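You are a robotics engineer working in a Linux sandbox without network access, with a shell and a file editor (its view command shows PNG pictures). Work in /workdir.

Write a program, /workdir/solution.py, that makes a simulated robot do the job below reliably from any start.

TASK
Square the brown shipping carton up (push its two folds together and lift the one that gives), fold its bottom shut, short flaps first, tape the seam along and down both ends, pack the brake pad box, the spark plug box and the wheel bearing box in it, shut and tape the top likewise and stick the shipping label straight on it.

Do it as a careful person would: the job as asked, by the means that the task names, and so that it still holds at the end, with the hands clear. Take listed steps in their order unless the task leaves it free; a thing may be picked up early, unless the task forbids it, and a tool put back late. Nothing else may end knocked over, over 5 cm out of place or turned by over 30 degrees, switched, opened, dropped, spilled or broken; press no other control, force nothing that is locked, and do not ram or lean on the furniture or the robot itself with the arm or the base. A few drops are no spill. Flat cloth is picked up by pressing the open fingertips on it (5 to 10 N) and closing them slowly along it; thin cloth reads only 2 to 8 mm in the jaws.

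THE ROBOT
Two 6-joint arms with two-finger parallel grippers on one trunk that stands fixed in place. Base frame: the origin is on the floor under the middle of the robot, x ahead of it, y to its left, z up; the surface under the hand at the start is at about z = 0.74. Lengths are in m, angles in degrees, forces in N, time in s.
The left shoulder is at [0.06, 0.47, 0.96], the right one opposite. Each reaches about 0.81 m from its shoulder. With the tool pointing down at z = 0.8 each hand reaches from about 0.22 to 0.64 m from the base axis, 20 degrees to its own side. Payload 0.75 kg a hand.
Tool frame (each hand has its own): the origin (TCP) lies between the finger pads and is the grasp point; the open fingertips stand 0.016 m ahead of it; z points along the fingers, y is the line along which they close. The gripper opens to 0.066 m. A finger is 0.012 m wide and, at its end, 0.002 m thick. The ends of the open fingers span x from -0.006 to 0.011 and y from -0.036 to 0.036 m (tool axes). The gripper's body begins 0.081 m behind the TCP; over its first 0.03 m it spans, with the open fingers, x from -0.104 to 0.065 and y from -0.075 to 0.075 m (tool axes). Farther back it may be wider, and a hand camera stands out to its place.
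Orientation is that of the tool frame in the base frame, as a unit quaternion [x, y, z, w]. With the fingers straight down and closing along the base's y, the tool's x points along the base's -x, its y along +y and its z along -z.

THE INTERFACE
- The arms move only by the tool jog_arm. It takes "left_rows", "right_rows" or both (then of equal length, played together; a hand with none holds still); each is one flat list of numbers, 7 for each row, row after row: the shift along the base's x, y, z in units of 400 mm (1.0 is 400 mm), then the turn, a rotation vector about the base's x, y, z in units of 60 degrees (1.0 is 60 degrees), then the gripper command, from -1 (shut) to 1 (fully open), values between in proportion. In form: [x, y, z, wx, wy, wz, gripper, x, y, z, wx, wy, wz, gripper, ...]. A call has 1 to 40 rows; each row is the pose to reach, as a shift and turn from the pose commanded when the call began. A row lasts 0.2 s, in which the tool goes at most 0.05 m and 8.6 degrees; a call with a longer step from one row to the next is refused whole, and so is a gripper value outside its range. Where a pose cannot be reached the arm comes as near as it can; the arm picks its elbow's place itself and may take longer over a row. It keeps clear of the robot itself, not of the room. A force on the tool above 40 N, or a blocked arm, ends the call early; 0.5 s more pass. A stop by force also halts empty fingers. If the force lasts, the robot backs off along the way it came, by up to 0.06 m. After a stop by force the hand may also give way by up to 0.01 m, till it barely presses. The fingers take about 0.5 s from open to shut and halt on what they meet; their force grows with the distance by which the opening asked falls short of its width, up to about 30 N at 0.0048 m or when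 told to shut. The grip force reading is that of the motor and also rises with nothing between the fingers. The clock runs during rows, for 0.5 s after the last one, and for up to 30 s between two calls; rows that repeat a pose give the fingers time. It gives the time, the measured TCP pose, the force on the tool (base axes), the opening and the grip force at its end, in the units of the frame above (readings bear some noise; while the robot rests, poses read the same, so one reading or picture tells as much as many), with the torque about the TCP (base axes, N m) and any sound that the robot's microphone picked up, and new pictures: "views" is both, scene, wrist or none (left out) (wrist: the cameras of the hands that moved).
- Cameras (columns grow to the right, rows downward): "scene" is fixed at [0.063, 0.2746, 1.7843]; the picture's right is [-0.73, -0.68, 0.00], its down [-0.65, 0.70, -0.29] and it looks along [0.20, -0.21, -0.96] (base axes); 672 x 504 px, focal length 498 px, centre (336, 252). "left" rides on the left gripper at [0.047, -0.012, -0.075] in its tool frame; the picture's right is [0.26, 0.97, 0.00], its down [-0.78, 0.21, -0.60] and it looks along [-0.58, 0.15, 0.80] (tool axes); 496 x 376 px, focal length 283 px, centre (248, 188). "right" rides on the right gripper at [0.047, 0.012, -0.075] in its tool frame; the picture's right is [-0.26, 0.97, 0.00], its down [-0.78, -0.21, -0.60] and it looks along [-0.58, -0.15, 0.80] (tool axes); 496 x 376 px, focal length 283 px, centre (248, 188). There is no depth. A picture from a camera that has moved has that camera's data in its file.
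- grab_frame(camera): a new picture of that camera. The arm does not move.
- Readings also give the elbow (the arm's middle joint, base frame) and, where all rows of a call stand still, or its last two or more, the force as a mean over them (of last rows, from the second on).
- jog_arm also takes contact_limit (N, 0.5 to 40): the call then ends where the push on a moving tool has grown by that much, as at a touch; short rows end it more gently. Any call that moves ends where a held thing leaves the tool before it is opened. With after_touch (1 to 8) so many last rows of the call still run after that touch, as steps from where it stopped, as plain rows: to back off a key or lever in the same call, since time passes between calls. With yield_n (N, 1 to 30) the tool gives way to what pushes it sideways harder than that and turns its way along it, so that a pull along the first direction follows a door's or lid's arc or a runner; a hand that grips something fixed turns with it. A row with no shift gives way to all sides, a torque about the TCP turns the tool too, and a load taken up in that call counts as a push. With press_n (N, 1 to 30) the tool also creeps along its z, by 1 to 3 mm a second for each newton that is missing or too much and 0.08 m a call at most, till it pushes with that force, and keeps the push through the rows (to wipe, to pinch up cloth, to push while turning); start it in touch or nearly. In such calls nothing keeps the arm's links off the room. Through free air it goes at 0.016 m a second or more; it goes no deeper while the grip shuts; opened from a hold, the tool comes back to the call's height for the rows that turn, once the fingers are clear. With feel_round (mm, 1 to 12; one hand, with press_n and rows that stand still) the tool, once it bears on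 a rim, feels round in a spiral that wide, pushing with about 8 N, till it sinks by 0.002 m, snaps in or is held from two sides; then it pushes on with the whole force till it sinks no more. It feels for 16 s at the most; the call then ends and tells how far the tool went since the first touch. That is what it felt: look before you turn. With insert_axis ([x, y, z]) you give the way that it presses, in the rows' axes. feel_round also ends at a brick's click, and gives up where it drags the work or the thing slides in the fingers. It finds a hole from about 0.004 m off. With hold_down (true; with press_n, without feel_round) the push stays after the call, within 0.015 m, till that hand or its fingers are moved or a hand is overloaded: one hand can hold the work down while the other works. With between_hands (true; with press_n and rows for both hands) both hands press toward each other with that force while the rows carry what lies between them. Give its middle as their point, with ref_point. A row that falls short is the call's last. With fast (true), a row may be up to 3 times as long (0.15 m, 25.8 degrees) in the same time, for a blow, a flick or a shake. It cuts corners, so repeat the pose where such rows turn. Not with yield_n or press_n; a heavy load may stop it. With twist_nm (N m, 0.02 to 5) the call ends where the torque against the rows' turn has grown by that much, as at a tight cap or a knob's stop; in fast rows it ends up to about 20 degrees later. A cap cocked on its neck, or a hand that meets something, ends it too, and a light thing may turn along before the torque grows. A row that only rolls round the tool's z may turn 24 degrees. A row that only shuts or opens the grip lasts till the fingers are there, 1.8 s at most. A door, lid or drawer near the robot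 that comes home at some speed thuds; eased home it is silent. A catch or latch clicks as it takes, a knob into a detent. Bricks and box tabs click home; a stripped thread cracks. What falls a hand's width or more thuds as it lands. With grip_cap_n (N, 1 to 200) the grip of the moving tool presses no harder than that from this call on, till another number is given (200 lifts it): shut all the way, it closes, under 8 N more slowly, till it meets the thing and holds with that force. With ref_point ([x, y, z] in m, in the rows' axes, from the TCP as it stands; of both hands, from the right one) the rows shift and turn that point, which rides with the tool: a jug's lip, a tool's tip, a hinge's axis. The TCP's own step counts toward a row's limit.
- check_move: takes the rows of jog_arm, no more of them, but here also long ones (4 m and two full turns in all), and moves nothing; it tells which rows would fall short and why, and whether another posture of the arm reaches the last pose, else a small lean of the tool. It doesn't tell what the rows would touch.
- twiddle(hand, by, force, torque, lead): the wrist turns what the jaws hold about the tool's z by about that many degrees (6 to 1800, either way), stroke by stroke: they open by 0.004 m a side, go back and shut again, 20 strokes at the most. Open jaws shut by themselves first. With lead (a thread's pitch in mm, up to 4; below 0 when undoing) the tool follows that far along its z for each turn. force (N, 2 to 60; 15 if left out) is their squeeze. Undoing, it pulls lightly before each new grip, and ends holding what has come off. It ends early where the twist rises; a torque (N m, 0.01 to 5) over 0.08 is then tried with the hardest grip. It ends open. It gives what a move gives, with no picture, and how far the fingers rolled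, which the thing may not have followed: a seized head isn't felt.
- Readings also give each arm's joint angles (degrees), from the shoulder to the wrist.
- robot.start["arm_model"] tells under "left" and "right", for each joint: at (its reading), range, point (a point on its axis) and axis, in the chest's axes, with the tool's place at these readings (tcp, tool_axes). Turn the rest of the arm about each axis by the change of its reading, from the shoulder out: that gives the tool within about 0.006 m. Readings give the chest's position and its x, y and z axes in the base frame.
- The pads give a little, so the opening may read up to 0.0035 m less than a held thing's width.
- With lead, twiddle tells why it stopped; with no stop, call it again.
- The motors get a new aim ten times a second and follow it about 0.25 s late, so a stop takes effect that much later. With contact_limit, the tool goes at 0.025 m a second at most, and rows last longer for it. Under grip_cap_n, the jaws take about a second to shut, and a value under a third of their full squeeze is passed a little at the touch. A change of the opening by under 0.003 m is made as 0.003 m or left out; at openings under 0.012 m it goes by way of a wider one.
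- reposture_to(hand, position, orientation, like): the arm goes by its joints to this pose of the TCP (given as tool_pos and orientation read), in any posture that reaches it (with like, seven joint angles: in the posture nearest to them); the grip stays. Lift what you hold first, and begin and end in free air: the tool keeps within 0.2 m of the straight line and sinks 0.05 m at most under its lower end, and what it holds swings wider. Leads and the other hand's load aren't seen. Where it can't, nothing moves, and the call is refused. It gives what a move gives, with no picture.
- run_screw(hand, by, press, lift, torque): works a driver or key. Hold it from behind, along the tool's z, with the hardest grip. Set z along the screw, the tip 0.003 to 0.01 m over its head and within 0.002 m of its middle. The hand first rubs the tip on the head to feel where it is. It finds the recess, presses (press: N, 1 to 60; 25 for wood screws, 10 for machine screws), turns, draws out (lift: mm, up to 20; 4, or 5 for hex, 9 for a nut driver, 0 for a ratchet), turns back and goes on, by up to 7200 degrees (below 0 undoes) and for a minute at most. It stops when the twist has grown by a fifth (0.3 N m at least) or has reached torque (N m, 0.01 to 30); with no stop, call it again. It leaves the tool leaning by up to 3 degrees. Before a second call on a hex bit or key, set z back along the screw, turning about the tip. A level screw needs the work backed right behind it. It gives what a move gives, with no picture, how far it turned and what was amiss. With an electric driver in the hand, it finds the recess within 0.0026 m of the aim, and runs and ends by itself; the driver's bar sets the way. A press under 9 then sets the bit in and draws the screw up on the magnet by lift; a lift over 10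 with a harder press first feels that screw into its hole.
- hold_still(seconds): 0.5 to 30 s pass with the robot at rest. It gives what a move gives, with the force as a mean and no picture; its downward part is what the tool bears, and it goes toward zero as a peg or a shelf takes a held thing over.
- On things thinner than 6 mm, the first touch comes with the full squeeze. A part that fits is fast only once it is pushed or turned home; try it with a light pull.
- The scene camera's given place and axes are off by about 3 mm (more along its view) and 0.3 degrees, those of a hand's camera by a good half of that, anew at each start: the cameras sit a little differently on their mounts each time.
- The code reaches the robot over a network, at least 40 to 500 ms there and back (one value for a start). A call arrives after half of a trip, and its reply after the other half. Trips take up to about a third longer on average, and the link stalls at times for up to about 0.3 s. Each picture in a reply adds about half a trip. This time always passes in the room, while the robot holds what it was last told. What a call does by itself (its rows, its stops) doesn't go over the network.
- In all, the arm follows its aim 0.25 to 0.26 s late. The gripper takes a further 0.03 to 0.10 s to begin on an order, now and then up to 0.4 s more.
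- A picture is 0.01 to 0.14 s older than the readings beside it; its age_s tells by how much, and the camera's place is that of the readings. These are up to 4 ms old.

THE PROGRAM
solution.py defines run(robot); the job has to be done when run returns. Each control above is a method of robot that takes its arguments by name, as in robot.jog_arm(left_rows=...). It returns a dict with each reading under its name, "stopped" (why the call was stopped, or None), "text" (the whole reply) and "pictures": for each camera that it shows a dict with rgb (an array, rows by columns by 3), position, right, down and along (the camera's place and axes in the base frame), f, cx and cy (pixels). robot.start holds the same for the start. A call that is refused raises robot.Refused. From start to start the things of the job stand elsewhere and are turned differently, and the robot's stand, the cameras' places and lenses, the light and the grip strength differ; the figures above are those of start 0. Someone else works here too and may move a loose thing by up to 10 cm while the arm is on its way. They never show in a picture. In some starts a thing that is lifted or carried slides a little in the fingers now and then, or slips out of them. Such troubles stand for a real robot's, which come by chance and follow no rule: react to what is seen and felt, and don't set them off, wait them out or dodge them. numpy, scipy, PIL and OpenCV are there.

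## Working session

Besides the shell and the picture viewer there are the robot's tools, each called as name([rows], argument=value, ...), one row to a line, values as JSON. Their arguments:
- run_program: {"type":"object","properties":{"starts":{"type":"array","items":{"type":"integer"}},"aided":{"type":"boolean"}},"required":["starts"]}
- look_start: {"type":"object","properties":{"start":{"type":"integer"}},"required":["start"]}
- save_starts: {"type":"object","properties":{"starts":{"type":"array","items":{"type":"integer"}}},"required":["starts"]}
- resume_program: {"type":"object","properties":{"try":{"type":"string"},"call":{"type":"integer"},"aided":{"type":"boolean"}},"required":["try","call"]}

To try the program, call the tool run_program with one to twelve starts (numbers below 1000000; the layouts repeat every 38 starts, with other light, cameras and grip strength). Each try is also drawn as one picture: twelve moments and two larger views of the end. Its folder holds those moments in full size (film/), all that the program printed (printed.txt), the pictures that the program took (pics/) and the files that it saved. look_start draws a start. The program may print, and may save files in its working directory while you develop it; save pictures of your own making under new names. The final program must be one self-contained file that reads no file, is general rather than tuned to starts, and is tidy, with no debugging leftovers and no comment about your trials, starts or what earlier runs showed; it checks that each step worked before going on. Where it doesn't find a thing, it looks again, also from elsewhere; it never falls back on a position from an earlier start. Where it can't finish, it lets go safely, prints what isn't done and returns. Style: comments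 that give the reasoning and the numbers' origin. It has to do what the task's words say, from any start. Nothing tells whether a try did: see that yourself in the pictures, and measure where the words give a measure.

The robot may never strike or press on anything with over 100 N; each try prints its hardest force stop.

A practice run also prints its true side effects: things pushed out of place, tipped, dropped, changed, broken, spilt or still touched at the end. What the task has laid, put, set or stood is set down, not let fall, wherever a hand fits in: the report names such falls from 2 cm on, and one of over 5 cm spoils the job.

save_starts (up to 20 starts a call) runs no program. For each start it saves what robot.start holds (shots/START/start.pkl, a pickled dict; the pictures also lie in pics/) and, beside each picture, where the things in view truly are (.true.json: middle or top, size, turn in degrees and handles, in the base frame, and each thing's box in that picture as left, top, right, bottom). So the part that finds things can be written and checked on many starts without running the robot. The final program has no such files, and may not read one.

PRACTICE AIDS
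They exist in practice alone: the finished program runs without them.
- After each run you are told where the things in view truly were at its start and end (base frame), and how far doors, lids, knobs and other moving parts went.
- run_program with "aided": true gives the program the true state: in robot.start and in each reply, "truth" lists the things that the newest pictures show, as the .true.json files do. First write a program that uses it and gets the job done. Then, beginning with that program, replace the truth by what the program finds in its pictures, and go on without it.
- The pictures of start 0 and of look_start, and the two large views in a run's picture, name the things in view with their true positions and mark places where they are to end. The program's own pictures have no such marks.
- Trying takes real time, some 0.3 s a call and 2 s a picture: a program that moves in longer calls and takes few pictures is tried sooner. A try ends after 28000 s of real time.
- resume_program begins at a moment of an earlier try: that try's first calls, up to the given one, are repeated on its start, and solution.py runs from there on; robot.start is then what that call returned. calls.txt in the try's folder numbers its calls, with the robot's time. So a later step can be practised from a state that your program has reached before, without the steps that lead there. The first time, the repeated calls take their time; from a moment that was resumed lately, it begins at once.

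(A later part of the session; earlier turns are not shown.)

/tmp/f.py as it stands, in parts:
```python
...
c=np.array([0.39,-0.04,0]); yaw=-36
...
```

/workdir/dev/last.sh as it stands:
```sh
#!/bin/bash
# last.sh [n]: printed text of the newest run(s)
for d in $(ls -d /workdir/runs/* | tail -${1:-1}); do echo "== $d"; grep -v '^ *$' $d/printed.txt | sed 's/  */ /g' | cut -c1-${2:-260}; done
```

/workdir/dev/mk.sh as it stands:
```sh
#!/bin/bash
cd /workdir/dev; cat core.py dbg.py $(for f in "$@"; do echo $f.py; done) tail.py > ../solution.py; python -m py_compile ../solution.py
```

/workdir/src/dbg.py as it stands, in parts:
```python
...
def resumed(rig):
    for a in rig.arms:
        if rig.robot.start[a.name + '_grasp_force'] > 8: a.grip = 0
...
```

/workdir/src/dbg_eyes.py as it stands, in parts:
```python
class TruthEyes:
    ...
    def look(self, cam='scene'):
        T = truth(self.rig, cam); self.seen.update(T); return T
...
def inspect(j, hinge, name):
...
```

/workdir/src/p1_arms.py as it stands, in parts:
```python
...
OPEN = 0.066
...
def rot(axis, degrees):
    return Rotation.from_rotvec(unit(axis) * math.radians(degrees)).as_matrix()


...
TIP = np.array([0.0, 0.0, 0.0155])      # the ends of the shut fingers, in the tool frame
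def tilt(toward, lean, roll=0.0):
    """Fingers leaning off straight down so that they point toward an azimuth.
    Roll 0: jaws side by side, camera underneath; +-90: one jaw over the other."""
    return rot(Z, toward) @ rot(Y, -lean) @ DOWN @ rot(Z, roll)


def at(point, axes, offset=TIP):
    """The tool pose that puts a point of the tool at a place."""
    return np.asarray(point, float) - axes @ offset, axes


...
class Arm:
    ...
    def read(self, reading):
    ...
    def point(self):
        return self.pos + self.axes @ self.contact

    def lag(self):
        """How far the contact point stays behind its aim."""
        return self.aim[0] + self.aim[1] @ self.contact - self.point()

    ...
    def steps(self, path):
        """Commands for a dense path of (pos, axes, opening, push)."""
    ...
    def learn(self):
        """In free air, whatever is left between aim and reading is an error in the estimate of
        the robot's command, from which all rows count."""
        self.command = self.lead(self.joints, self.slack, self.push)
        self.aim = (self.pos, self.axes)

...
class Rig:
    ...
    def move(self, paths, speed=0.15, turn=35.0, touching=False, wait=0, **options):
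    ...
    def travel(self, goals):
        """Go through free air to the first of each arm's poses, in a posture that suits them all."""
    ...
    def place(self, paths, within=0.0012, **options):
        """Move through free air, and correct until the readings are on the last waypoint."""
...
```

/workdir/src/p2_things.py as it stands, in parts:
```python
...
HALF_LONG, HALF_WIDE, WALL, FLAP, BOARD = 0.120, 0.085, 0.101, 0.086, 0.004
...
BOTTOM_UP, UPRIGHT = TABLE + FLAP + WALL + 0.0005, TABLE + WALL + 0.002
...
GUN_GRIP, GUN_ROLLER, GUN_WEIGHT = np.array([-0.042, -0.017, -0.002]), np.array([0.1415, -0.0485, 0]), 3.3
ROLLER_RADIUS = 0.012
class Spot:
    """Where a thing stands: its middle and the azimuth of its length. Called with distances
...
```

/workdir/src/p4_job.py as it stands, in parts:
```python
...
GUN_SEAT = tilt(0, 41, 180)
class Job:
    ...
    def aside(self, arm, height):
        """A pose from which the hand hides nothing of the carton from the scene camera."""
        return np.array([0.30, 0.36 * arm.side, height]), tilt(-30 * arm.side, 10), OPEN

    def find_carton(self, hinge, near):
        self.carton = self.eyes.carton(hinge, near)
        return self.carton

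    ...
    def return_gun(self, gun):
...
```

```bash
cd /workdir; cat src/p2_things.py src/p4_job.py
```

```text
# ------------------------------------------------------------------ the things

# The carton, measured in pictures: half the distances between its hinges, the height of its
# walls, the depth of its flaps and the thickness of its board.
HALF_LONG, HALF_WIDE, WALL, FLAP, BOARD = 0.120, 0.085, 0.101, 0.086, 0.004
# Heights of the long flaps' hinges while it stands on its open top flaps, and on its shut bottom.
BOTTOM_UP, UPRIGHT = TABLE + FLAP + WALL + 0.0005, TABLE + WALL + 0.002
FLOOR = TABLE + 2 * BOARD
BOXES = {'brake pad box': (0.082, 0.052, 0.030), 'spark plug box': (0.088, 0.044, 0.024),
         'wheel bearing box': (0.054, 0.054, 0.024)}
LABEL, FEEDER = (0.114, 0.076), (0.118, 0.120, 0.075)
# The tape gun lies on its side plate. Its frame: x from the handle to the head, z up.
GUN_MIDDLE = TABLE + 0.029
GUN_GRIP, GUN_ROLLER, GUN_WEIGHT = np.array([-0.042, -0.017, -0.002]), np.array([0.1415, -0.0485, 0]), 3.3
ROLLER_RADIUS = 0.012


class Spot:
    """Where a thing stands: its middle and the azimuth of its length. Called with distances
    along it and across it and a height, it gives that point."""

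    def __init__(self, centre, yaw):
        self.centre, self.yaw = np.array([centre[0], centre[1], 0.0]), yaw
        self.u, self.v = heading(yaw), heading(yaw + 90)

    def __call__(self, along, across, height):
        return self.centre + along * self.u + across * self.v + height * Z

    def __repr__(self):  # DEBUG
        return f'({self.centre[0]:.4f},{self.centre[1]:.4f},{self.yaw:.1f})'  # DEBUG

    def toward(self, other, share):
        return Spot(self.centre + share * (other.centre - self.centre), self.yaw + share * (other.yaw - self.yaw))

    def facing(self, yaw, period=180):
        """The same place, named by that one of its equal turns which is nearest to yaw."""
        return Spot(self.centre, yaw + wrap(self.yaw - yaw, period))


def on_flap(carton, out, hinge, angle, radius, gap=BOARD):
    """A point just outside the flap on the side toward out, and the flap's normal there.
    The angle counts inward from upright. The short flaps hinge one board lower."""
    short = abs(out @ carton.u) > 0.5
    normal = sin(angle) * Z + cos(angle) * out
    point = carton(0, 0, hinge - BOARD * short) + (HALF_LONG if short else HALF_WIDE) * out
    return point + radius * (cos(angle) * Z - sin(angle) * out) + gap * normal, normal


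def corners(x, y, z):
    return np.array(np.meshgrid(x, y, z)).reshape(3, -1).T


def hand_shape(opening):
    """Points on the hand, in the tool frame: the tapering fingers, their rail, the motor and
    the two lumps beside it."""
    fingers = [corners([-0.006 - 0.25 * b, 0.002, 0.009 + 0.25 * b], np.outer([-1, 1], [opening / 2, opening / 2 + 0.003 + 0.42 * b]),
                       [TIP[2] - b]) for b in np.linspace(0, 0.07, 6)]
    return np.vstack(fingers + [corners([-0.025, 0, 0.025], np.linspace(-0.075, 0.075, 7), [-0.081, -0.106]),
                                corners([-0.104, -0.082, -0.06], [-0.021, 0.021], [-0.105, -0.135]),
                                corners([0.037, 0.062], [-0.025, 0, 0.025], [-0.065, -0.088]),
                                corners([-0.032, 0.032], [-0.032, 0.032], [-0.14, -0.18, -0.225])])


class Block:
    """A box-shaped obstacle."""

    def __init__(self, spot, length, width, top, foot=TABLE):
        self.middle = spot(0, 0, (top + foot) / 2)
        self.axes = np.c_[spot.u, spot.v, Z]
        self.half = np.array([length, width, top - foot]) / 2

    def distance(self, points):
        """From the nearest of these points; below zero inside."""
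        beyond = np.abs((points - self.middle) @ self.axes) - self.half
        return (np.linalg.norm(np.maximum(beyond, 0), axis=-1) + np.minimum(beyond.max(axis=-1), 0)).min()


# ------------------------------------------------------------------ the job

# Here both arms reach every step of the work, and the carton stays clear of the robot's platform.
WORK = Spot((0.35, 0.005), -21)
GUN_SEAT = tilt(0, 41, 180)


class Job:
    def __init__(self, robot):
        self.rig = Rig(robot)
        self.left, self.right = self.arms = self.rig.arms
        self.eyes = Eyes(self.rig)
        self.carton = None

    def both(self, poses, steps, **options):
        """Move both hands through poses(*step), which gives a waypoint for each."""
        way = [poses(*step) for step in steps]
        self.rig.move({arm: [w[arm] for w in way] for arm in way[0]}, **{'touching': True, 'turn': 20, 'speed': 0.05, **options})

    def rise(self, height, *arms):
        self.rig.move({arm: (np.r_[arm.aim[0][:2], max(arm.aim[0][2], height)], None, None, np.zeros(3))
                       for arm in arms or self.arms})

    def aside(self, arm, height):
        """A pose from which the hand hides nothing of the carton from the scene camera."""
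        return np.array([0.30, 0.36 * arm.side, height]), tilt(-30 * arm.side, 10), OPEN

    def find_carton(self, hinge, near):
        self.carton = self.eyes.carton(hinge, near)
        return self.carton

    # -------------------------------------------------------------- flaps

    def fold_short_flaps(self, hinge):
        """Both at once, so that the pushes cancel. A level push would shear the carton, whose
        corners are softer than the flaps' creases, so the fold is begun from above: the sloping
        back of a finger slides down the flap's edge. A crease springs back by 44 degrees, so the
        flaps are held well below level, or the long flaps would jam on them."""
        carton, rig = self.carton, self.rig

        def hands(angle, lean, back=0.0, newtons=4, gap=BOARD):
            """With back, the flap's edge lies that far up the finger; else the tip is on its face.
            The hands' rails pass each other only if the jaws are open or the hands lean outward."""
            poses, opening = {}, OPEN * (angle < 55)
            for arm in self.arms:
                out = -arm.side * carton.u
                point, normal = on_flap(carton, out, hinge, angle, FLAP if back else 0.055, gap)
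                # Slanted by 13 degrees, the lump on the hand's side passes inside the upright long flap.
                axes = rot(carton.u, 13) @ tilt(azimuth(-out), lean, -90 * arm.side)
                push = -newtons * (unit(out + Z) if back else normal)
                poses[arm] = (*at(point, axes, jaw(axes, -out, back, opening)), opening, push)
            return poses

        plough = [(0, -12, 0.010, 0), (5, -12, 0.014, 3), (15, -12, 0.020, 3), (25, -12, 0.025, 3), (36, -12, 0, 3)]
        press = [(55, 12), (72, 16), (90, 17), (106, 16), (122, 14), (138, 9), (153, 2)]
        start = hands(0, -12, 0.01, 0, 0.014)
        rig.travel({arm: [(start[arm][0] + 0.04 * Z, start[arm][1], OPEN)] + [hands(*s)[arm] for s in press] for arm in self.arms})
        rig.place(start, speed=0.08)
        self.both(hands, plough, speed=0.025)
        self.check('plough')  # DEBUG
        self.both(hands, press[:1], turn=10)
        self.check('shut')  # DEBUG
        self.both(hands, press[1:])
        self.check('deep')  # DEBUG
        rig.wait(14)
        self.both(hands, [(*s, 0, 0) for s in press[-2:0:-1]], speed=0.08)
        self.rise(hinge + FLAP + 0.05)
        self.check('short done')  # DEBUG

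    def fold_long_flaps(self, hinge):
        """Both at once with the shut fingertips, and held shut long enough for the creases to set.
        They spring back to about 50 degrees, from where one hand can press both down."""
        carton, rig = self.carton, self.rig
        extra = {arm: np.zeros(3) for arm in self.arms}

        def hands(angle, radius, share=1.0, gap=BOARD):
            poses = {}
            for arm in self.arms:
                out = arm.side * carton.v
                point, normal = on_flap(carton, out, hinge, angle, radius, gap)
                axes = tilt(azimuth(-out) + 40 * (arm is self.left), np.interp(angle, [55, 82], [45, 50]))
                edge = TIP - 0.006 * np.clip(5 * axes[:, 0] @ normal, -1, 1) * X
                moment = 0.4 * min(angle / 44, 1)       # N m, as a crease resists
                poses[arm] = (*at(point, axes, edge), 0.0, share * (extra[arm] - moment / radius * normal))
            return poses

        steps = [(10, 0.066), (20, 0.065), (30, 0.064), (42, 0.063), (55, 0.062), (70, 0.061), (82, 0.060), (90, 0.060)]
        rig.travel({arm: [hands(0, 0.125, 0, 0.03)[arm]] + [hands(*s)[arm] for s in steps] for arm in self.arms})
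        rig.place(hands(0, 0.066, 0, 0.016), speed=0.08)
        self.both(hands, [(0, 0.066)], speed=0.02)
        for step in steps:
            self.both(hands, [step], speed=0.03 if step[0] < 60 else 0.05)
            self.check(step)  # DEBUG
            for arm in self.arms:       # creases differ: add the push that the hand's lag shows to be missing
                extra[arm] += 0.6 * np.linalg.solve(arm.give() + 0.001 * np.eye(3), arm.lag())
        rig.wait(14)
        self.both(hands, [(80, 0.06, 0.6), (65, 0.06, 0.25), (50, 0.06, 0), (30, 0.06, 0), (30, 0.075, 0, 0.03)])
        self.rise(hinge + FLAP + 0.05)
        self.check('long done')  # DEBUG

    # -------------------------------------------------------------- turning the carton

    def turn_to_work(self):
        """The hands reach the long flaps and the seam only when the seam points away from the robot."""
        rig, hand, start = self.rig, self.right, self.carton

        def pinch(carton, height, opening):
            return carton(0, -HALF_WIDE, BOTTOM_UP + height), tilt(carton.yaw + 180, 22), opening

        way = [pinch(start.toward(WORK, f), 0.0685, 0.0) for f in np.linspace(0, 1, 11)]
        rig.travel({self.left: self.aside(self.left, 1.08), hand: [pinch(start, 0.135, OPEN)] + way})
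        rig.place({hand: pinch(start, 0.0675, OPEN)}, speed=0.08)
        rig.grip(hand, 0)
        rig.move({hand: way}, turn=20, touching=True)
        rig.grip(hand, 0.04)
        self.rise(BOTTOM_UP + 0.135, hand)

    def turn_over(self):
        """Two quarter turns between the hands, with a new grip in between. The finger pads hold
        on the walls only while the hands are within about 12 degrees of square to them."""
        rig = self.rig

        def clamp(grip, height, angle, gap, newtons):
            poses = {}
            for arm in self.arms:
                out = arm.side * grip.v
                pitch = np.interp(angle, [-18, 20, 72, 162], [10, 0, -8, -13] if arm is self.left else [10, 5, 0, -6])
                axes = rot(grip.v, angle + 7 * arm.side) @ tilt(azimuth(-out), 90) @ rot(Y, pitch)
                poses[arm] = (*at(grip(0, 0, TABLE + height) + (HALF_WIDE + BOARD + gap) * out, axes), OPEN, -newtons * out)
            return poses

        def quarter(start, before, end, after, angle):
            rig.place(clamp(start, before, angle, 0.02, 0))
            self.both(clamp, [(start, before, angle, 0, 0), (start, before, angle, 0, 9)], speed=0.03)
            # Following this height, the edge over which the carton tips stays 22 mm above the table.
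            self.both(clamp, [(start.toward(end, f), before * cos(90 * f) + after * sin(90 * f) + 0.022, angle - 90 * f, 0, 9)
                              for f in np.linspace(0, 1, 7)], speed=0.06, turn=25)
            self.both(clamp, [(end, after - 0.008, angle - 90, 0, 9), (end, after - 0.008, angle - 90, 0, 0),
                              (end, after, angle - 90, 0.02, 0)], speed=0.03)
            self.check('quarter')  # DEBUG

        def along(spot, by):
            return Spot(spot(by, 0, 0), spot.yaw)

        start, midway = along(self.carton, 0.015), Spot(WORK(-0.025, 0, 0), WORK.yaw + 6)
        end = Spot(WORK(-0.010, 0, 0), WORK.yaw)
        self.rise(BOTTOM_UP + 0.06)
        rig.travel({arm: [clamp(start, 0.235, 162, 0.03, 0)[arm]] + [clamp(start, 0.145, a, 0, 0)[arm] for a in range(162, -19, -15)]
                    for arm in self.arms})
        quarter(start, 0.145, midway, 0.139, 162)
        quarter(along(midway, 0.059), 0.139, end, 0.105, 72)
        rig.move(clamp(end, 0.25, -18, 0.025, 0))

    # -------------------------------------------------------------- tape

    def take_gun(self, gun):
        """The gun's weight turns it in the jaws till its handle rests on the hand's camera mount,
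        with the hand leaning 41 degrees to it; taken at 33 degrees, it hardly swings."""
        rig, hand = self.rig, self.right
        grip, axes = gun(*GUN_GRIP[:2], GUN_MIDDLE + GUN_GRIP[2]), tilt(gun.yaw, 33, 180)
        rig.travel({hand: [(grip + 0.15 * Z, axes, OPEN), (grip, axes)]})
        rig.place({hand: (grip + 0.035 * Z, axes)}, speed=0.1)
        rig.place({hand: (grip, axes)}, speed=0.05)
        rig.grip(hand, 0)
        hand.holding = True
        rig.move({hand: (grip + 0.1 * Z, axes, None, 3 * Z)}, speed=0.05, touching=True)
        hand.push = np.zeros(3)
        hand.contact = GUN_SEAT.T @ (GUN_ROLLER - GUN_GRIP)
        hand.load, hand.load_at = GUN_WEIGHT, GUN_SEAT.T @ (0.03 * X - GUN_GRIP)

    def return_gun(self, gun):
        rig, hand = self.rig, self.right
        grip, axes = gun(*GUN_GRIP[:2], GUN_MIDDLE + GUN_GRIP[2]), rot(Z, gun.yaw) @ GUN_SEAT
        rig.travel({hand: [(grip + 0.3 * Z, axes), (grip, axes)]})
        rig.move({hand: (grip + 0.03 * Z, axes)}, speed=0.1)
        hand.load, hand.contact, hand.holding = 0.0, TIP, False
        rig.move({hand: (grip - 0.003 * Z, axes)}, speed=0.02, touching=True)
        rig.grip(hand, OPEN)
        rig.move({hand: (grip + 0.15 * Z, axes)}, speed=0.1)

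    def tape_seam(self, hinge):
        """Up the far wall, along the seam and down the near wall, while the left hand holds the flaps
        down. The tape takes hold from about 5 N on a wall and 9 N on the springy top."""
        carton, rig, left, right = self.carton, self.rig, self.left, self.right
        top, end = hinge + BOARD, HALF_LONG + BOARD + ROLLER_RADIUS
        off = np.zeros(3)       # where the roller meets the carton, less where it was expected to

        def across(height, newtons=0):
            return (*at(carton(-0.03 - height / 2, 0, top + height), tilt(carton.yaw, 38), TIP + 0.004 * X), OPEN, -newtons * Z)

        def beside(height, newtons=0):
            return (*at(carton(-0.03, 0.058, top + height), tilt(carton.yaw - 50, 45), TIP + 0.004 * X), 0.0, -newtons * Z)

        def roller(along, height, rake, forward=0, down=0):
            """Rake: how far the handle leans ahead of the roller, from upright."""
            axes = np.c_[-Z, carton.u, -carton.v] @ rot(Z, rake) @ GUN_SEAT
            return (*at(carton(along, 0, top + height) + off, axes, right.contact), None, forward * carton.u - down * Z)

        def roll(*steps, speed=0.03, wait=0):
            rig.move({right: [roller(*s) for s in steps]}, speed=speed, turn=15, touching=True, wait=wait)
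            self.check_gun(steps[-1], top)  # DEBUG

        def feel(direction):
            off[:] -= direction * (right.lag() @ direction)

        gun = self.eyes.gun()
        rig.travel({left: across(0.12)})
        self.take_gun(gun)
        rig.move({right: (np.r_[right.aim[0][:2], top + 0.15],)}, speed=0.1)
        rig.travel({right: [roller(end + 0.07, 0.01, 3), roller(0, 0, 20), roller(-end, -0.07, 56)]})
        rig.place({left: across(0.055)}, speed=0.1)
        rig.move({left: [across(0.035, 1), across(0, 12), across(0, 18)]}, speed=0.03, touching=True)
        rig.place({right: roller(end + 0.025, -0.048, 0)})
        self.check_gun('before', top)  # DEBUG
        roll((end, -0.048, 0), (end, -0.048, 0, -4), speed=0.02, wait=2)
        feel(carton.u)
        roll((end, -0.048, 0, -6), wait=2)
        roll((end, -0.02, 0, -6))
        roll((end, 0.013, 0, -6))
        off[:] -= carton.u * (off @ carton.u) / 2
        roll((end - 0.015, 0.015, 3, -3), (end - 0.025, 0.010, 5, -3, 8))
        roll((0.085, 0.008, 8, -3, 9))
        feel(Z)
        roll((0.055, 0.008, 10, -3, 10))
        rig.move({left: [across(0), across(0.045)]}, speed=0.05)
        rig.move({left: [beside(0.045), beside(0.002)]}, speed=0.06)
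        rig.move({left: beside(0, 16)}, touching=True)
        roll((-0.04, 0.008, 30, -1, 10))
        feel(Z)
        roll((-0.08, 0.008, 38, -1, 10), (0.02 - end, 0.008, 47, -1, 10))
        roll((0.01 - end, 0.008, 50, 0, 5), (-end, 0, 54, 1, 2))
        roll((-end, -0.012, 56, 6, 1))
        feel(carton.u)
        roll((-end, -0.03, 56, 8, 1))
        feel(carton.u)
        roll((-end, -0.05, 56, 8, 1))
        roll((-end, -0.07, 56, 8, 1))
        for rake in (48, 40, 30):
            roll((-end, -0.07, rake, 6, 1))
        roll((-end, -0.07, 30), (-end - 0.03, -0.06, 30))
        rig.move({right: roller(-end - 0.03, 0.03, 30)}, speed=0.06)
        rig.move({left: [beside(0), beside(0.08)]}, speed=0.06)
        rig.move({right: roller(-end, 0.06, 20)})
        rig.travel({left: self.aside(left, top + 0.14)})
        self.return_gun(gun)

    # -------------------------------------------------------------- packing

    def pack(self, name, side, floor):
        """The hand's rail (0.15 m) only just fits across the carton (0.17 m). Leaning the hand
        sideways puts the box down beside the middle, so that there is room for two rows."""
        rig = self.rig
        box = self.eyes.box(name)
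        length, width, height = BOXES[name]
        arm = self.left if box.centre[1] > 0 else self.right
        out = azimuth(box.centre - arm.shoulder)
        grip, axes = box(0, 0, TABLE + 0.024), tilt(box.facing(out, 90 if length == width else 180).yaw, 0)
        rig.travel({arm: [(grip + 0.10 * Z, axes, OPEN), (grip, axes)]})
        rig.place({arm: (grip + 0.04 * Z, axes)})
        rig.place({arm: (grip, axes)}, speed=0.05)
        rig.grip(arm, 0, 12)
        print(name, arm.width)  # DEBUG
        arm.holding = True
        rig.move({arm: (grip + 0.22 * Z, axes)})
        carton = self.find_carton(UPRIGHT, self.carton)
        axes = rot(carton.u, side * 20) @ tilt(carton.yaw, 0)
        low = floor + 0.024 * cos(20) + width / 2 * sin(20)

        def inside(across, height):
            return carton(0, side * across, height), axes

        rig.travel({arm: [inside(0.022, 0.985), inside(0.032, low)]})
        rig.place({arm: inside(0.022, 0.97)})
        for step in ((0.022, 0.9), (0.032, 0.86), (0.032, low - 0.005)):
            rig.move({arm: inside(*step)}, speed=0.05, touching=True)
            show(arm)  # DEBUG
        self.check('down', arm.name, name)  # DEBUG
        arm.holding = False
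        rig.grip(arm, OPEN)
        rig.move({arm: [inside(0.024, low + 0.025), inside(0.028, 0.86), inside(0.022, 0.9), inside(0.022, 0.985)]}, speed=0.08)
        rig.travel({arm: self.aside(arm, 1.0)})
        self.check('packed', 'scene', 'box')  # DEBUG
```

```bash
cd /workdir; cat src/dbg.py src/dbg_eyes.py src/mk.sh dev/lst.sh; cat /tmp/tapex.py; ls runs | tail -20
```

```text
# ---- debug helpers
import pickle, traceback
np.set_printoptions(linewidth=200, suppress=True, precision=4)
CLIPS = []
def clips():
    if CLIPS: print('CLIP', len(CLIPS), CLIPS[len(CLIPS) // 2]); CLIPS.clear()
def remark(r):
    rem = [l for l in r['text'].split('\n') if l and not l.startswith(('left_', 'right_', 'chest', 'time_s', 'left joints', 'right joints', 'stops so far', 'heard: rip', 'heard: snap'))]
    if rem: print('REMARK', r['time_s'], rem)
def short_names(r):
    return {t['name'].replace('brown shipping carton', 'C').replace(' flap', '').replace('bottom', 'bot').replace('C ', ''): t for t in r.get('truth', [])}
def truth(rig, cam='scene'):
    return short_names(rig.robot.grab_frame(camera=cam))
def corner(T):
    for k, f in (('left wall', 0), ('right wall', 0), ('back wall', 1)):
        if k in T: return 180 - T[k]['now'] if f else T[k]['now']
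def state(rig, cam='scene', names=(), T=None):
    T = T or truth(rig, cam); c = T.get('C', {})
    print('  t', rig.time, 'ang', corner(T), c.get('centre'), 'yaw', c.get('yaw'), 'tilt', c.get('tilt'), {k: round(v['now']) for k, v in sorted(T.items()) if k.endswith(('top', 'bot')) and abs(v['now']) > 2},
          [(k[:5], v.get('centre'), v.get('yaw'), v.get('tilt')) for k, v in T.items() if any(n in k for n in names)] or '')
    return T
def show(*arms):
    for a in arms: print(' ', a.name[0], 'lag', np.round(a.lag() * 1000).astype(int), 'F', np.round(a.force).astype(int), 'at', np.round(a.point(), 3), 'q', np.round(a.joints).astype(int), end='')
    print()
def resumed(rig):
    for a in rig.arms:
        if rig.robot.start[a.name + '_grasp_force'] > 8: a.grip = 0
def guarded(f):
    def run(robot):
        try: f(robot)
        except Exception: print(traceback.format_exc()[-900:])
        print('\n' * 3 + ' ' * 3000)
    return run

class TruthEyes:
    def __init__(self, rig): self.rig = rig; self.seen = {}
    def look(self, cam='scene'):
        T = truth(self.rig, cam); self.seen.update(T); return T
    def carton(self, hinge, near):
        T = self.look(); state(self.rig, T=T)
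        yaw = next(T[k]['yaw'] for k in ('C', 'inside') if k in T)
        for p, q in (('left wall', 'right wall'), ('C', 'back wall')):
            if p in T and q in T: c = (np.array(T[p]['centre']) + T[q]['centre']) / 2; break
        else: c = np.array(T['inside']['top'])
        s = Spot(c, yaw).facing(near.yaw); print('carton', s); return s
    def thing(self, name, turn=0):
        self.look(); t = self.seen[name]; return Spot(t['centre'], t['yaw'] + turn)
    def gun(self): return self.thing('red tape gun')
    def box(self, name): return self.thing(name)
    def label(self): return self.thing('shipping label', 90)
def _check(self, what, cam='scene', *names):
    print('--', what, end=' '); show(*self.arms); state(self.rig, cam, names)
def _check_gun(self, what, top):
    c, R = self.carton, self.right; T = truth(self.rig); g = T.get('red tape gun'); F = np.c_[c.u, c.v, Z]
    G = R.axes @ GUN_SEAT.T; I = lambda x: ' '.join('%d' % round(v) for v in x); true = ''
    mid = [np.array(T[k]['centre']) + 0.122 * c.u * np.sign((c.centre - T[k]['centre']) @ c.u) for k in ('left wall', 'right wall') if k in T]
    if mid: self.mid = mid[0] * [1, 1, 0]
    mid = getattr(self, 'mid', c.centre)
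    if g:
        d = unit(np.array(g['centre']) - g['handles'][0]); z = unit(G[:, 2] - d * (G[:, 2] @ d)); Gt = np.c_[d, np.cross(z, d), z] @ rot(Z, -10.3)
        true = 'TRUE %s psi %.0f' % (I(1000 * (g['centre'] + Gt @ GUN_ROLLER - mid - top * Z) @ F), math.degrees(math.atan2(Gt[:, 0] @ c.u, -Gt[2, 0])))
    print('--', what if isinstance(what, str) else I(np.array(what) * [1000, 1000, 1, 1, 1][:len(what)]), '| rol', I(1000 * (R.point() - c(0, 0, top)) @ F), '| lag', I(1000 * R.lag() @ F), '| F', I(R.force @ F), '| psi', round(math.degrees(math.atan2(G[:, 0] @ c.u, -G[2, 0]))),
          true, '| box', I(1000 * (mid - c.centre) @ F[:, :2]), 'w%.1f' % (1000 * R.width), ''.join(h[0] for h in self.rig.heard))
    self.rig.heard.clear()
Job.check, Job.check_gun = _check, _check_gun
Eyes = TruthEyes
def face(d, o, a, b, w, h, px=0.0005):
    i, j = np.meshgrid(np.arange(w / px), np.arange(h / px)); P = o + i[..., None] * px * a + j[..., None] * px * b - d['position']
    z = P @ d['along']; return cv2.remap(np.ascontiguousarray(d['rgb']), (d['cx'] + d['f'] * (P @ d['right']) / z - 0.5).astype('f4'), (d['cy'] + d['f'] * (P @ d['down']) / z - 0.5).astype('f4'), cv2.INTER_CUBIC)
def inspect(j, hinge, name):
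    c, rig = j.carton, j.rig; top = hinge + BOARD
    rig.travel({j.right: (c(0.2, -0.10, top + 0.04), tilt(c.yaw + 115, 12, 180), OPEN), j.left: j.aside(j.left, top + 0.14)})
    far, d = rig.look('right'), rig.look()
    ims = [face(far, c(0.124, -0.1, top + 0.02), c.v, -Z, 0.2, 0.14), face(d, c(-0.124, 0.1, top + 0.02), -c.v, -Z, 0.2, 0.14)]
    for im in ims:
        for k in range(11): im[40 + 20 * k, :10 + 10 * (k % 5 == 0)] = (255, 0, 0)
    cv2.imwrite(name + '.png', np.hstack([face(d, c(0.14, 0.1, top), -c.v, -c.u, 0.2, 0.28), np.vstack(ims)])[..., ::-1])
    rig.travel({j.right: j.aside(j.right, top + 0.14)})
#!/bin/bash
# mk.sh main.py : debug build
cd /workdir/src; cat p1_arms.py dbg.py p2_things.py $(ls p3_*.py 2>/dev/null) p4_job.py dbg_eyes.py "$@" > ../solution.py; python -m py_compile ../solution.py
#!/bin/bash
/workdir/dev/last.sh ${1:-1} 400 | sed "s/ q \[[^]]*\]//g; s/ tilt 90//; s/ at \[[^]]*\]//g; s/\[ /[/g; s/'//g" | grep -v '^ *[~^]*$' | cut -c1-${2:-200}
def tapex(j,carton,hinge):
    rig=j.rig; left,right=j.arms; top=hinge+BOARD; j.carton=carton
    right.contact = GUN_SEAT.T @ (GUN_ROLLER - GUN_GRIP); right.load, right.load_at = GUN_WEIGHT, GUN_SEAT.T @ (0.03 * X - GUN_GRIP); right.holding=True; right.learn()
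    left.push=-17*Z; left.learn(); left.grip=OPEN
    def roller(along, height, rake, forward=0, down=0):
        axes = np.c_[-Z, carton.u, -carton.v] @ rot(Z, rake) @ GUN_SEAT
        return (*at(carton(along, 0, top + height), axes, right.contact), None, forward * carton.u - down * Z)
    def roll(*steps, speed=0.02, wait=1):
        rig.move({right: [roller(*s) for s in steps]}, speed=speed, turn=15, touching=True, wait=wait)
        j.check_gun(steps[-1], top)
    return roller,roll
047_start14
048_start14
049_start14
050_start14
051_start14
052_start14
053_start14
054_start14
055_start14
056_start14
057_start14
058_start14
059_start14
060_start14
061_start14
062_start14
063_start14
064_start14
065_start14
066_start14
```

```bash
cd /workdir; cat dev/e12.py; cat dev/mock.py; cat /tmp/t1.py; cat dev/layouts.py
```

```text
def run(robot):
    rig=Rig(robot); L,R=rig.arms
    cx,cy=0.408-0.01,0.105
    RL=tilt(-90,25,-90); RR=tilt(90,22,90)
    oL=jaw(RL,Y); oR=jaw(RR,-Y); yl=cy+0.12; yr=cy-0.29
    rig.move({L:at([cx,yl+0.02,0.88],RL,oL)+(OPEN,),R:at([cx,yr-0.02,0.86],RR,oR)+(OPEN,)})
    rig.move({L:at([cx,yl+0.014,0.755],RL,oL),R:at([cx,yr-0.018,0.755],RR,oR)},speed=0.1)
    rig.move({L:at([cx,yl+0.014,0.736],RL,oL),R:at([cx,yr-0.018,0.733],RR,oR)},speed=0.02,free=False)
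    zl=L.point(oL)[2]; zr=R.point(oR)[2]; hl,hr=0.0025,0.009; print(zl,zr)
    for d in (0.012,0.009,0.006,0.003):
        rig.move({L:at([cx,yl+d,zl+hl],RL,oL),R:at([cx,yr-d,zr+hr],RR,oR)},speed=0.02)
    def both(a,F,shift=0,w=OPEN,lean=25):
        t=math.radians(a); A=np.array([cx,yl-shift,zl+hl]); C=np.array([cx,yl-shift-0.24-0.17*math.cos(t),zr+0.003+0.17*math.sin(t)])
        f=F*unit(A-C); RR=tilt(90,max(22,a-10),90)
        return at(A,tilt(-90,lean,-90),oL*[1,w/OPEN,1])+(w,-Y*abs(f[1])),at(C,RR,oR)+(None,f)
    def go(seq,fn,speed=0.05,**kw):
        w=[fn(*s) for s in seq]; rig.move({L:[x[0] for x in w],R:[x[1] for x in w]},speed=speed,free=False,turn=20,**kw); show(L,R,offs=(oL,oR)); T=state(rig)
    go([(2,0),(2,14),(8,14)],both)
    go([(18,12,0.02,OPEN,30),(30,10,0.04,OPEN,40),(40,7,0.05,OPEN,48),(50,4,0.06,OPEN,56)],both)
    ell=0.147
    def tip(xe,yA,phi,a,leanL,leanR,pitch,yaw=0,F=3):
        Fr=rot(Z,yaw)@rot(Y,phi); t=math.radians(a)
        A=np.array([xe,yA,0.74])+Fr@[-ell,0,0.003]; C=A+Fr@[0,-0.24-0.17*math.cos(t),0.17*math.sin(t)]; d=unit(A-C)
        return at(A,Fr@tilt(-90,leanL,-90)@rot(Y,-pitch),oL)+(None,-F*d),at(C,Fr@tilt(90,leanR,90)@rot(Y,-pitch),oR)+(None,F*d)
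    y=yl-0.06
    go([(0.545,y,8,52,60,45,0),(0.46,y,10,54,64,50,0)],tip)
    go([(0.46,y,20,55,70,55,5),(0.46,y,30,56,76,60,10)],tip)
    go([(0.46,y,40,57,82,65,15),(0.46,y,50,58,88,70,20)],tip)
    go([(0.46,y,60,59,92,72,25),(0.455,y,70,60,96,74,30)],tip)
    go([(0.445,y,80,61,100,75,35),(0.43,y,90,62,100,75,40)],tip)
    go([(0.40,y,90,70,105,65,40,-15)],tip)
    go([(0.38,0.14,90,90,115,50,40,-25)],tip)
    go([(0.38,0.12,90,105,122,42,40,-30)],tip)
    go([(0.38,0.10,90,120,130,35,40,-35)],tip)
    for a,y in ((105,0.12),(90,0.14),(75,0.15),(55,0.17),(30,0.19)):
        go([(0.38,y,90,a,130,35,40,-35+(120-a)/3,0)],tip)
    robot.hold_still(seconds=10); state(rig)
    quiet_end()
"""offline kinematic check: load the debug build with an ideal rig"""
import sys, pickle, numpy as np, types, os, subprocess
sys.path.insert(0,'/workdir/dev')
src=''.join(open('/workdir/src/'+f).read() for f in ['p1_arms.py','dbg.py','p2_things.py']+sorted(f for f in os.listdir('/workdir/src') if f.startswith('p3_'))+['p4_job.py','dbg_eyes.py'])
open('/tmp/built.py','w').write(src); sys.path.insert(0,'/tmp')
import built as S
from built import *
from layouts import things
class FakeRobot:
    def __init__(s,n): s.start=pickle.load(open(f'/workdir/shots/{n}/start.pkl','rb'))
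LOG=[]
def play(self,wanted,options):
    n=len(next(iter(wanted.values())))
    for i in range(n):
        for a,st in wanted.items():
            pos,axes,a.grip,a.push,a.slack,a.aim=st[i]; a.command=(pos,axes); a.pos,a.axes=a.aim; a.joints=a.inverse(a.pos,a.axes,a.joints); a.width=a.grip
        LOG.append((self.stage,[(a.pos,a.axes,a.joints.copy(),a.grip,a.load,a.command) for a in self.arms]))
    self.time+=0.2*n+0.8; CLIPS.clear()
S.Rig.play=play; S.Rig.stage=''; S.Rig.wait=lambda s,t:setattr(s,'time',s.time+t)
S.Job.check=S.Job.check_gun=lambda *a:None; S.show=lambda *a:None
class FakeEyes:
    layout=14
    def __init__(s,rig): s.T=things(s.layout)
    def carton(s,hinge,near): return near
    def thing(s,n,turn=0): t=s.T[n]; return Spot(t['centre'],t['yaw']+turn)
    def gun(s): return s.thing('red tape gun') if 'red tape gun' in s.T else Spot((0.45,-0.33),10)
    def box(s,n): return s.thing(n)
    def label(s): return s.thing('shipping label',90)
S.Eyes=FakeEyes
def report(log=None):
    log=log or LOG; sh=[np.array([0.06,0.47,0.96]),np.array([0.06,-0.47,0.96])]
    for st in dict.fromkeys(l[0] for l in log):
        rows=[l[1] for l in log if l[0]==st]; out=f'{st:12s} n{len(rows):4d}'
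        for k in (0,1):
            q=np.array([r[k][2] for r in rows]); room=np.minimum(q-JOINT_RANGE[:,0],JOINT_RANGE[:,1]-q); i,j=np.unravel_index(room.argmin(),room.shape)
            w=np.array([r[k][0]-HAND*r[k][1][:,2] for r in rows]); d=np.linalg.norm(w-sh[k],axis=1)
            H=np.array([r[k][5][0]+hand_shape(r[k][3])@r[k][5][1].T for r in rows]); plat=np.hypot(np.maximum(H[...,0]-0.16,0),np.maximum(H[...,2]-0.83,0)).min(1)
            out+=f' | {"LR"[k]} room {room.min():4.0f} (j{j} @{i}) reach {d.max():.3f} plat {plat.min():.3f}@{plat.argmin()} jump {np.abs(np.diff(q,axis=0)).max() if len(q)>1 else 0:.0f}'
        hh=[np.linalg.norm((r[0][0]+hand_shape(r[0][3])@r[0][1].T)[:,None]-(r[1][0]+hand_shape(r[1][3])@r[1][1].T)[None],axis=2).min() for r in rows[::2]]
        print(out,f'| hands {min(hh):.3f}@{2*int(np.argmin(hh))}')
import sys; sys.path.insert(0,'/workdir/dev')
from mock import *
j=Job(FakeRobot(14)); r=j.rig
def st(n,f,*a): r.stage=n; f(*a)
j.carton=Spot((0.38,0),-100); j.rise(1.07)
st('short',j.fold_short_flaps,BOTTOM_UP); st('yaw',j.turn_to_work); j.carton=WORK
st('long',j.fold_long_flaps,BOTTOM_UP); st('tape',j.tape_seam,BOTTOM_UP); st('flip',j.turn_over)
r.travel({a:j.aside(a,1.0) for a in j.arms})
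st('red',j.pack,'brake pad box',-1,FLOOR); st('yellow',j.pack,'spark plug box',1,FLOOR); st('blue',j.pack,'wheel bearing box',1,FLOOR+0.024)
st('short2',j.fold_short_flaps,UPRIGHT); st('long2',j.fold_long_flaps,UPRIGHT); st('tape2',j.tape_seam,UPRIGHT)
report(); print(r.time)
import json,glob,numpy as np,cv2
def things(s):
    T={}
    for f in glob.glob(f'/workdir/shots/{s}/pics/*.true.json'):
        for t in json.load(open(f))['things']: T[t['name']]=t
    return T
def rectpts(c,size,yaw,off=(0,0)):
    a=np.radians(yaw); u=np.array([np.cos(a),np.sin(a)]); v=np.array([-u[1],u[0]])
    return np.array([np.array(c[:2])+u*(off[0]+i*size[0]/2)+v*(off[1]+j*size[1]/2) for i,j in((1,1),(1,-1),(-1,-1),(-1,1))])
if __name__=='__main__':
    S=230; W,H=int(1.2*S),int(0.68*S); im=np.full((H*7,W*6,3),255,np.uint8)
    for s in range(38):
        T=things(s); ox,oy=(s%6)*W,(s//6)*H
        def px(P): return np.int32(np.c_[ox+(0.6-P[:,1])*S,oy+(0.76-P[:,0])*S])
        cv2.rectangle(im,(ox,oy),(ox+W,oy+H),(0,0,0)); cv2.putText(im,str(s),(ox+3,oy+14),0,0.5,(0,0,0))
        cv2.polylines(im,[px(np.array([[0.16,-.6],[0.16,.6]]))],0,(128,128,128)); cv2.polylines(im,[px(np.array([[0.16,0],[0.7,0]]))],0,(200,200,200))
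        cv2.polylines(im,[px(rectpts([0.345,0],(0.248,0.178),-25))],1,(0,160,0),1)
        for n,t in T.items():
            if n=='brown shipping carton': cv2.polylines(im,[px(rectpts(t['centre'],(0.41,0.274),t['yaw'],(0.085,0)))],1,(30,100,160),2)
            elif 'carton' not in n and 'centre' in t:
                col={'brak':(0,0,255),'spar':(0,190,220),'whee':(255,0,0),'ship':(150,150,150),'labe':(80,0,0),'red ':(200,0,200)}.get(n[:4],(0,0,0))
                cv2.polylines(im,[px(rectpts(t['centre'],t['size'],t['yaw']))],1,col,2)
    cv2.imwrite('/tmp/m.png',im)
```

```bash
cd /workdir
cat > /tmp/main.py <<'E'
@guarded
def run(robot):
    j=Job(robot); resumed(j.rig); rig=j.rig; left,right=j.arms
    carton=j.carton=Spot((0.366,0),-25); hinge=UPRIGHT
    right.contact = GUN_SEAT.T @ (GUN_ROLLER - GUN_GRIP); right.load, right.load_at = GUN_WEIGHT, GUN_SEAT.T @ (0.03 * X - GUN_GRIP); right.holding=True; right.learn()
    left.push=-17*Z; left.learn(); left.grip=OPEN
    top, end = hinge + BOARD, HALF_LONG + BOARD + ROLLER_RADIUS
    off = np.zeros(3)
    def across(height, newtons=0):
        return (*at(carton(-0.03 - height / 2, 0, top + height), tilt(carton.yaw, 38), TIP + 0.004 * X), OPEN, -newtons * Z)
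    def beside(height, newtons=0):
        return (*at(carton(-0.03, 0.058, top + height), tilt(carton.yaw - 50, 45), TIP + 0.004 * X), 0.0, -newtons * Z)
    def roller(along, height, rake, forward=0, down=0):
        axes = np.c_[-Z, carton.u, -carton.v] @ rot(Z, rake) @ GUN_SEAT
        return (*at(carton(along, 0, top + height) + off, axes, right.contact), None, forward * carton.u - down * Z)
    def roll(*steps, speed=0.03, wait=0):
        rig.move({right: [roller(*s) for s in steps]}, speed=speed, turn=15, touching=True, wait=wait)
        h=list(rig.heard); j.check_gun(steps[-1], top); return h
    def feel(direction):
        off[:] -= direction * (right.lag() @ direction)
    rig.place({right: roller(end + 0.025, 0.025, 0)}); rig.look('left'); j.check_gun('up', top)
    off[:] = -0.012*carton.v
    rig.place({right: roller(end + 0.025, -0.058, 0)})
    roll((end + 0.02, -0.05, 0))
    for n in (4,5.5,7,8.5):
        if 'rip' in roll((end, -0.048, 0, -n), speed=0.02, wait=2): break
    else: return
    n=max(n,6)
    roll((end, -0.025, 0, -n))
    roll((end, 0.0, 0, -n))
    roll((end, 0.013, 0, -n))
    roll((end - 0.012, 0.015, 3, -3), (end - 0.022, 0.010, 5, -3, 8)); rig.look('left')
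    roll((0.085, 0.008, 8, -3, 9))
    feel(Z)
    roll((0.055, 0.008, 10, -3, 10)); rig.look('left')
    rig.move({left: [across(0), across(0.045)]}, speed=0.05)
    rig.move({left: [beside(0.045), beside(0.002)]}, speed=0.06)
    rig.move({left: beside(0, 16)}, touching=True)
    roll((-0.04, 0.008, 30, -1, 10)); rig.look('left')
    feel(Z)
    roll((-0.08, 0.008, 40, -1, 10), (0.035 - end, 0.008, 48, -1, 10))
    level=right.point()[2]
    for along in np.arange(0.027,-0.035,-0.008)-end:
        roll((along, 0.008, 50, -1, 9))
        if right.point()[2]<level-0.012: break
    else: return
    feel(carton.u)
    roll((along, -0.018, 55, 1, 1))
    roll((along, -0.018, 56, 8, 1))
    roll((along, -0.04, 56, 8, 1))
    roll((along, -0.07, 56, 8, 1))
    for rake in (48, 40, 30):
        if 'snap' in roll((along, -0.07, rake, 6, 1)): break
    roll((along, -0.07, rake), (along - 0.03, -0.06, rake))
    rig.move({right: roller(along - 0.03, 0.03, 30)}, speed=0.06)
    rig.move({left: [beside(0), beside(0.08)]}, speed=0.06)
    rig.move({right: roller(-end, 0.06, 20)})
    rig.travel({left: j.aside(left, top + 0.14)})
    j.return_gun(Spot((0.433,-0.318),11))
    j.find_carton(UPRIGHT,carton)
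    inspect(j,hinge,'tape')
E
python - <<'E'
s=open('/workdir/src/dbg_eyes.py').read()
s=s.replace("tilt(c.yaw + 115, 12, 180), OPEN)","tilt(c.yaw + 115, 12, 0), OPEN)")
open('/workdir/src/dbg_eyes.py','w').write(s)
E
src/mk.sh /tmp/main.py
```

```text
(no output)
```

resume_program(try="062_start14", call=383, aided=true)

```text
start 14: the program ran to its end; ended at 811 s after 70 calls; force stops 0; side effects: none; picture: runs/067_start14/film.png
truly, at the start (base frame, m): brown shipping carton middle [0.408, 0.105, 0.742], turned -90.0 degrees; brake pad box middle [0.298, 0.289, 0.755], turned -132.0 degrees; brown shipping carton inside top [0.363, 0.105, 0.828], turned -90.0 degrees; spark plug box middle [0.37, 0.435, 0.752], turned 118.0 degrees; wheel bearing box middle [0.273, -0.29, 0.752], turned -84.0 degrees; shipping label middle [0.493, 0.355, 0.815], turned -90.0 degrees; brown shipping carton back bottom flap middle [0.314, -0.065, 0.752], turned to 0.0 degrees (shut 90.0, open 0.0); label feeder middle [0.519, 0.355, 0.777], turned -90.0 degrees; brown shipping carton back wall middle [0.408, -0.065, 0.752], turned to 178.0 degrees (shut 90.0, open 0.0); brown shipping carton front bottom flap middle [0.314, 0.105, 0.742], turned to 0.0 degrees (shut 90.0, open 0.0); brown shipping carton left bottom flap middle [0.318, 0.14, 0.749], turned to 0.0 degrees (shut 90.0, open 0.0); brown shipping carton left wall middle [0.408, 0.14, 0.749], turned to 2.0 degrees (shut 90.0, open 0.0); brown shipping carton back top flap middle [0.502, -0.065, 0.752], turned to 0.0 degrees (shut 90.0, open 0.0); brown shipping carton front top flap middle [0.502, 0.105, 0.742], turned to 0.0 degrees (shut 90.0, open 0.0); brown shipping carton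 left top flap middle [0.498, 0.14, 0.749], turned to 0.0 degrees (shut 90.0, open 0.0); red tape gun middle [0.432, -0.331, 0.769], turned 10.0 degrees
truly, at the end (base frame, m): brown shipping carton middle [0.334, -0.084, 0.792], turned 154.0 degrees; shipping label middle [0.493, 0.355, 0.815], turned -90.0 degrees; red tape gun middle [0.439, -0.304, 0.769], turned 12.0 degrees; label feeder middle [0.519, 0.355, 0.777], turned -90.0 degrees; brown shipping carton front top flap middle [0.353, -0.045, 0.843], turned to 90.3 degrees (shut 90.0, open 0.0); brown shipping carton back wall middle [0.403, 0.076, 0.792], turned to 92.2 degrees (shut 90.0, open 0.0); brown shipping carton right top flap middle [0.298, 0.031, 0.836], turned to 93.8 degrees (shut 90.0, open 0.0); brown shipping carton back top flap middle [0.385, 0.037, 0.843], turned to 90.4 degrees (shut 90.0, open 0.0); brown shipping carton right wall middle [0.259, 0.049, 0.792], turned to 87.8 degrees (shut 90.0, open 0.0); brown shipping carton left top flap middle [0.439, -0.039, 0.836], turned to 94.3 degrees (shut 90.0, open 0.0); brown shipping carton left wall middle [0.479, -0.056, 0.792], turned to 87.8 degrees (shut 90.0, open 0.0)
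truly, parts that move: brown shipping carton back bottom flap turns from 90 (shut) to 0 (open) degrees: 0 at the start, 0 to 0 on the way, 0 at the end; brown shipping carton back wall turns from 90 (shut) to 0 (open) degrees: 178 at the start, 92.2 to 178 on the way, 92.2 at the end; brown shipping carton front bottom flap turns from 90 (shut) to 0 (open) degrees: 0 at the start, 0 to 0 on the way, 0 at the end; brown shipping carton left bottom flap turns from 90 (shut) to 0 (open) degrees: 0 at the start, 0 to 0 on the way, 0 at the end; brown shipping carton left wall turns from 90 (shut) to 0 (open) degrees: 2 at the start, 2 to 87.8 on the way, 87.8 at the end; brown shipping carton back top flap turns from 90 (shut) to 0 (open) degrees: 0 at the start, 0 to 90.4 on the way, 90.4 at the end; brown shipping carton front top flap turns from 90 (shut) to 0 (open) degrees: 0 at the start, 0 to 90.4 on the way, 90.3 at the end; brown shipping carton left top flap turns from 90 (shut) to 0 (open) degrees: 0 at the start, 0 to 94.3 on the way, 94.3 at the end
```

```bash
cd /workdir; dev/lst.sh 1 170; ls runs/067_start14/pics | tr '\n' ' '
```

```text
== /workdir/runs/067_start14
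-- up | rol 162 0 25 | lag 0 0 0 | F 7 10 -3 | psi 0 TRUE 154 11 27 psi -1 | box 4 -3 w21.8 
-- 156 -50 0 | rol 155 -13 -56 | lag 1 1 6 | F 1 2 -7 | psi 0 TRUE 142 0 -52 psi -2 | box 4 -3 w21.8 
-- 136 -48 0 -4 | rol 139 -12 -52 | lag -3 0 4 | F 10 6 -5 | psi 0 TRUE 138 1 -52 psi 3 | box 4 -3 w22.0 r
-- 136 -25 0 -6 | rol 127 -10 -32 | lag 9 -2 7 | F 6 1 -8 | psi -1 TRUE 138 3 -32 psi 5 | box 4 -3 w22.9 r
-- 136 0 0 -6 | rol 126 -10 -7 | lag 10 -2 7 | F 6 1 -9 | psi -1 TRUE 138 4 -8 psi 5 | box 4 -3 w22.9 r
-- 136 13 0 -6 | rol 95 -1 11 | lag 41 -11 2 | F 0 0 -8 | psi -3 TRUE 85 11 12 psi -4 | box 4 -3 w21.8 r
-- 114 10 5 -3 8 | rol 100 -9 8 | lag 14 -3 2 | F 3 5 6 | psi 3 TRUE 92 4 9 psi 3 | box 4 -3 w21.8 r
-- 85 8 8 -3 9 | rol 73 -9 8 | lag 12 -3 0 | F 4 4 8 | psi 7 TRUE 64 3 9 psi 6 | box 4 -3 w21.8 rr
-- 55 8 10 -3 10 | rol 42 -10 8 | lag 13 -2 0 | F 4 4 8 | psi 9 TRUE 34 2 10 psi 8 | box 4 -3 w21.8 r
-- -40 8 30 -1 10 | rol -42 -15 -1 | lag 2 3 8 | F 2 -4 5 | psi 30 TRUE -40 -2 10 psi 32 | box 4 -3 w21.8 rrrr
-- -101 8 48 -1 10 | rol -105 -16 -10 | lag 4 4 10 | F 4 -5 2 | psi 47 TRUE -101 -5 12 psi 52 | box 4 -1 w22.4 rrr
-- -109 8 50 -1 9 | rol -113 -16 -11 | lag 4 4 11 | F 5 -4 2 | psi 49 TRUE -109 -6 11 psi 54 | box 4 -1 w22.4 
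-- -117 8 50 -1 9 | rol -121 -17 -11 | lag 4 5 11 | F 5 -6 2 | psi 49 TRUE -118 -7 11 psi 53 | box 4 -1 w22.4 
-- -125 8 50 -1 9 | rol -136 -22 -24 | lag 11 10 23 | F 4 -7 -2 | psi 48 TRUE -144 -7 -12 psi 47 | box 4 -1 w21.8 
-- -125 -18 55 1 1 | rol -134 -14 -29 | lag -3 2 3 | F 4 -5 -2 | psi 54 TRUE -144 3 -19 psi 53 | box 4 -1 w21.8 
-- -125 -18 56 8 1 | rol -123 -13 -28 | lag -13 1 2 | F 0 -5 -2 | psi 56 TRUE -135 1 -18 psi 55 | box 4 -1 w21.8 r
-- -125 -40 56 8 1 | rol -121 -14 -50 | lag -15 2 1 | F -4 0 -1 | psi 56 TRUE -135 5 -42 psi 54 | box 4 -3 w22.0 r
-- -125 -70 56 8 1 | rol -121 -14 -80 | lag -16 2 1 | F -5 -1 -1 | psi 56 TRUE -134 4 -72 psi 54 | box 4 -3 w22.0 rsr
-- -125 -70 48 6 1 | rol -121 -14 -86 | lag -16 2 7 | F -8 7 -7 | psi 49 TRUE -135 6 -78 psi 46 | box 4 -3 w22.0 
-- -125 -70 40 6 1 | rol -127 -13 -82 | lag -9 1 3 | F -9 6 -5 | psi 41 TRUE -140 7 -74 psi 39 | box 4 -3 w22.0 
-- -125 -70 30 6 1 | rol -138 -10 -76 | lag 1 -2 -2 | F -10 6 -2 | psi 30 TRUE -150 5 -68 psi 28 | box 4 -3 w22.0 
-- -155 -60 30 | rol -168 -12 -67 | lag 2 0 -1 | F 4 -6 -3 | psi 30 TRUE -180 1 -57 psi 27 | box 4 -3 w22.0 
 t 797.8 ang 87.8 [0.334, -0.084, 0.792] yaw 154.0 {back top: 90, front top: 90, left top: 94, right top: 94} 
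carton (0.3690,-0.0035,-26.0)
449_left.json 449_left.png 450_scene.json 450_scene.png 456_scene.json 456_scene.png 458_scene.json 458_scene.png 460_scene.json 460_scene.png 462_scene.json 462_scene.png 464_scene.json 464_scene.png 466_scene.json 466_scene.png 467_left.json 467_left.png 469_scene.json 469_scene.png 471_scene.json 471_scene.png 472_left.json 472_left.png 477_scene.json 477_scene.png 478_left.json 478_left.png 480_scene.json 480_scene.png 482_scene.json 482_scene.png 484_scene.json 484_scene.png 486_scene.json 486_scene.png 488_scene.json 488_scene.png 490_scene.json 490_scene.png 492_scene.json 492_scene.png 494_scene.json 494_scene.png 496_scene.json 496_scene.png 498_scene.json 498_scene.png 500_scene.json 500_scene.png 502_scene.json 502_scene.png 512_scene.json 512_scene.png 514_right.json 514_right.png 515_scene.json 515_scene.png 
```

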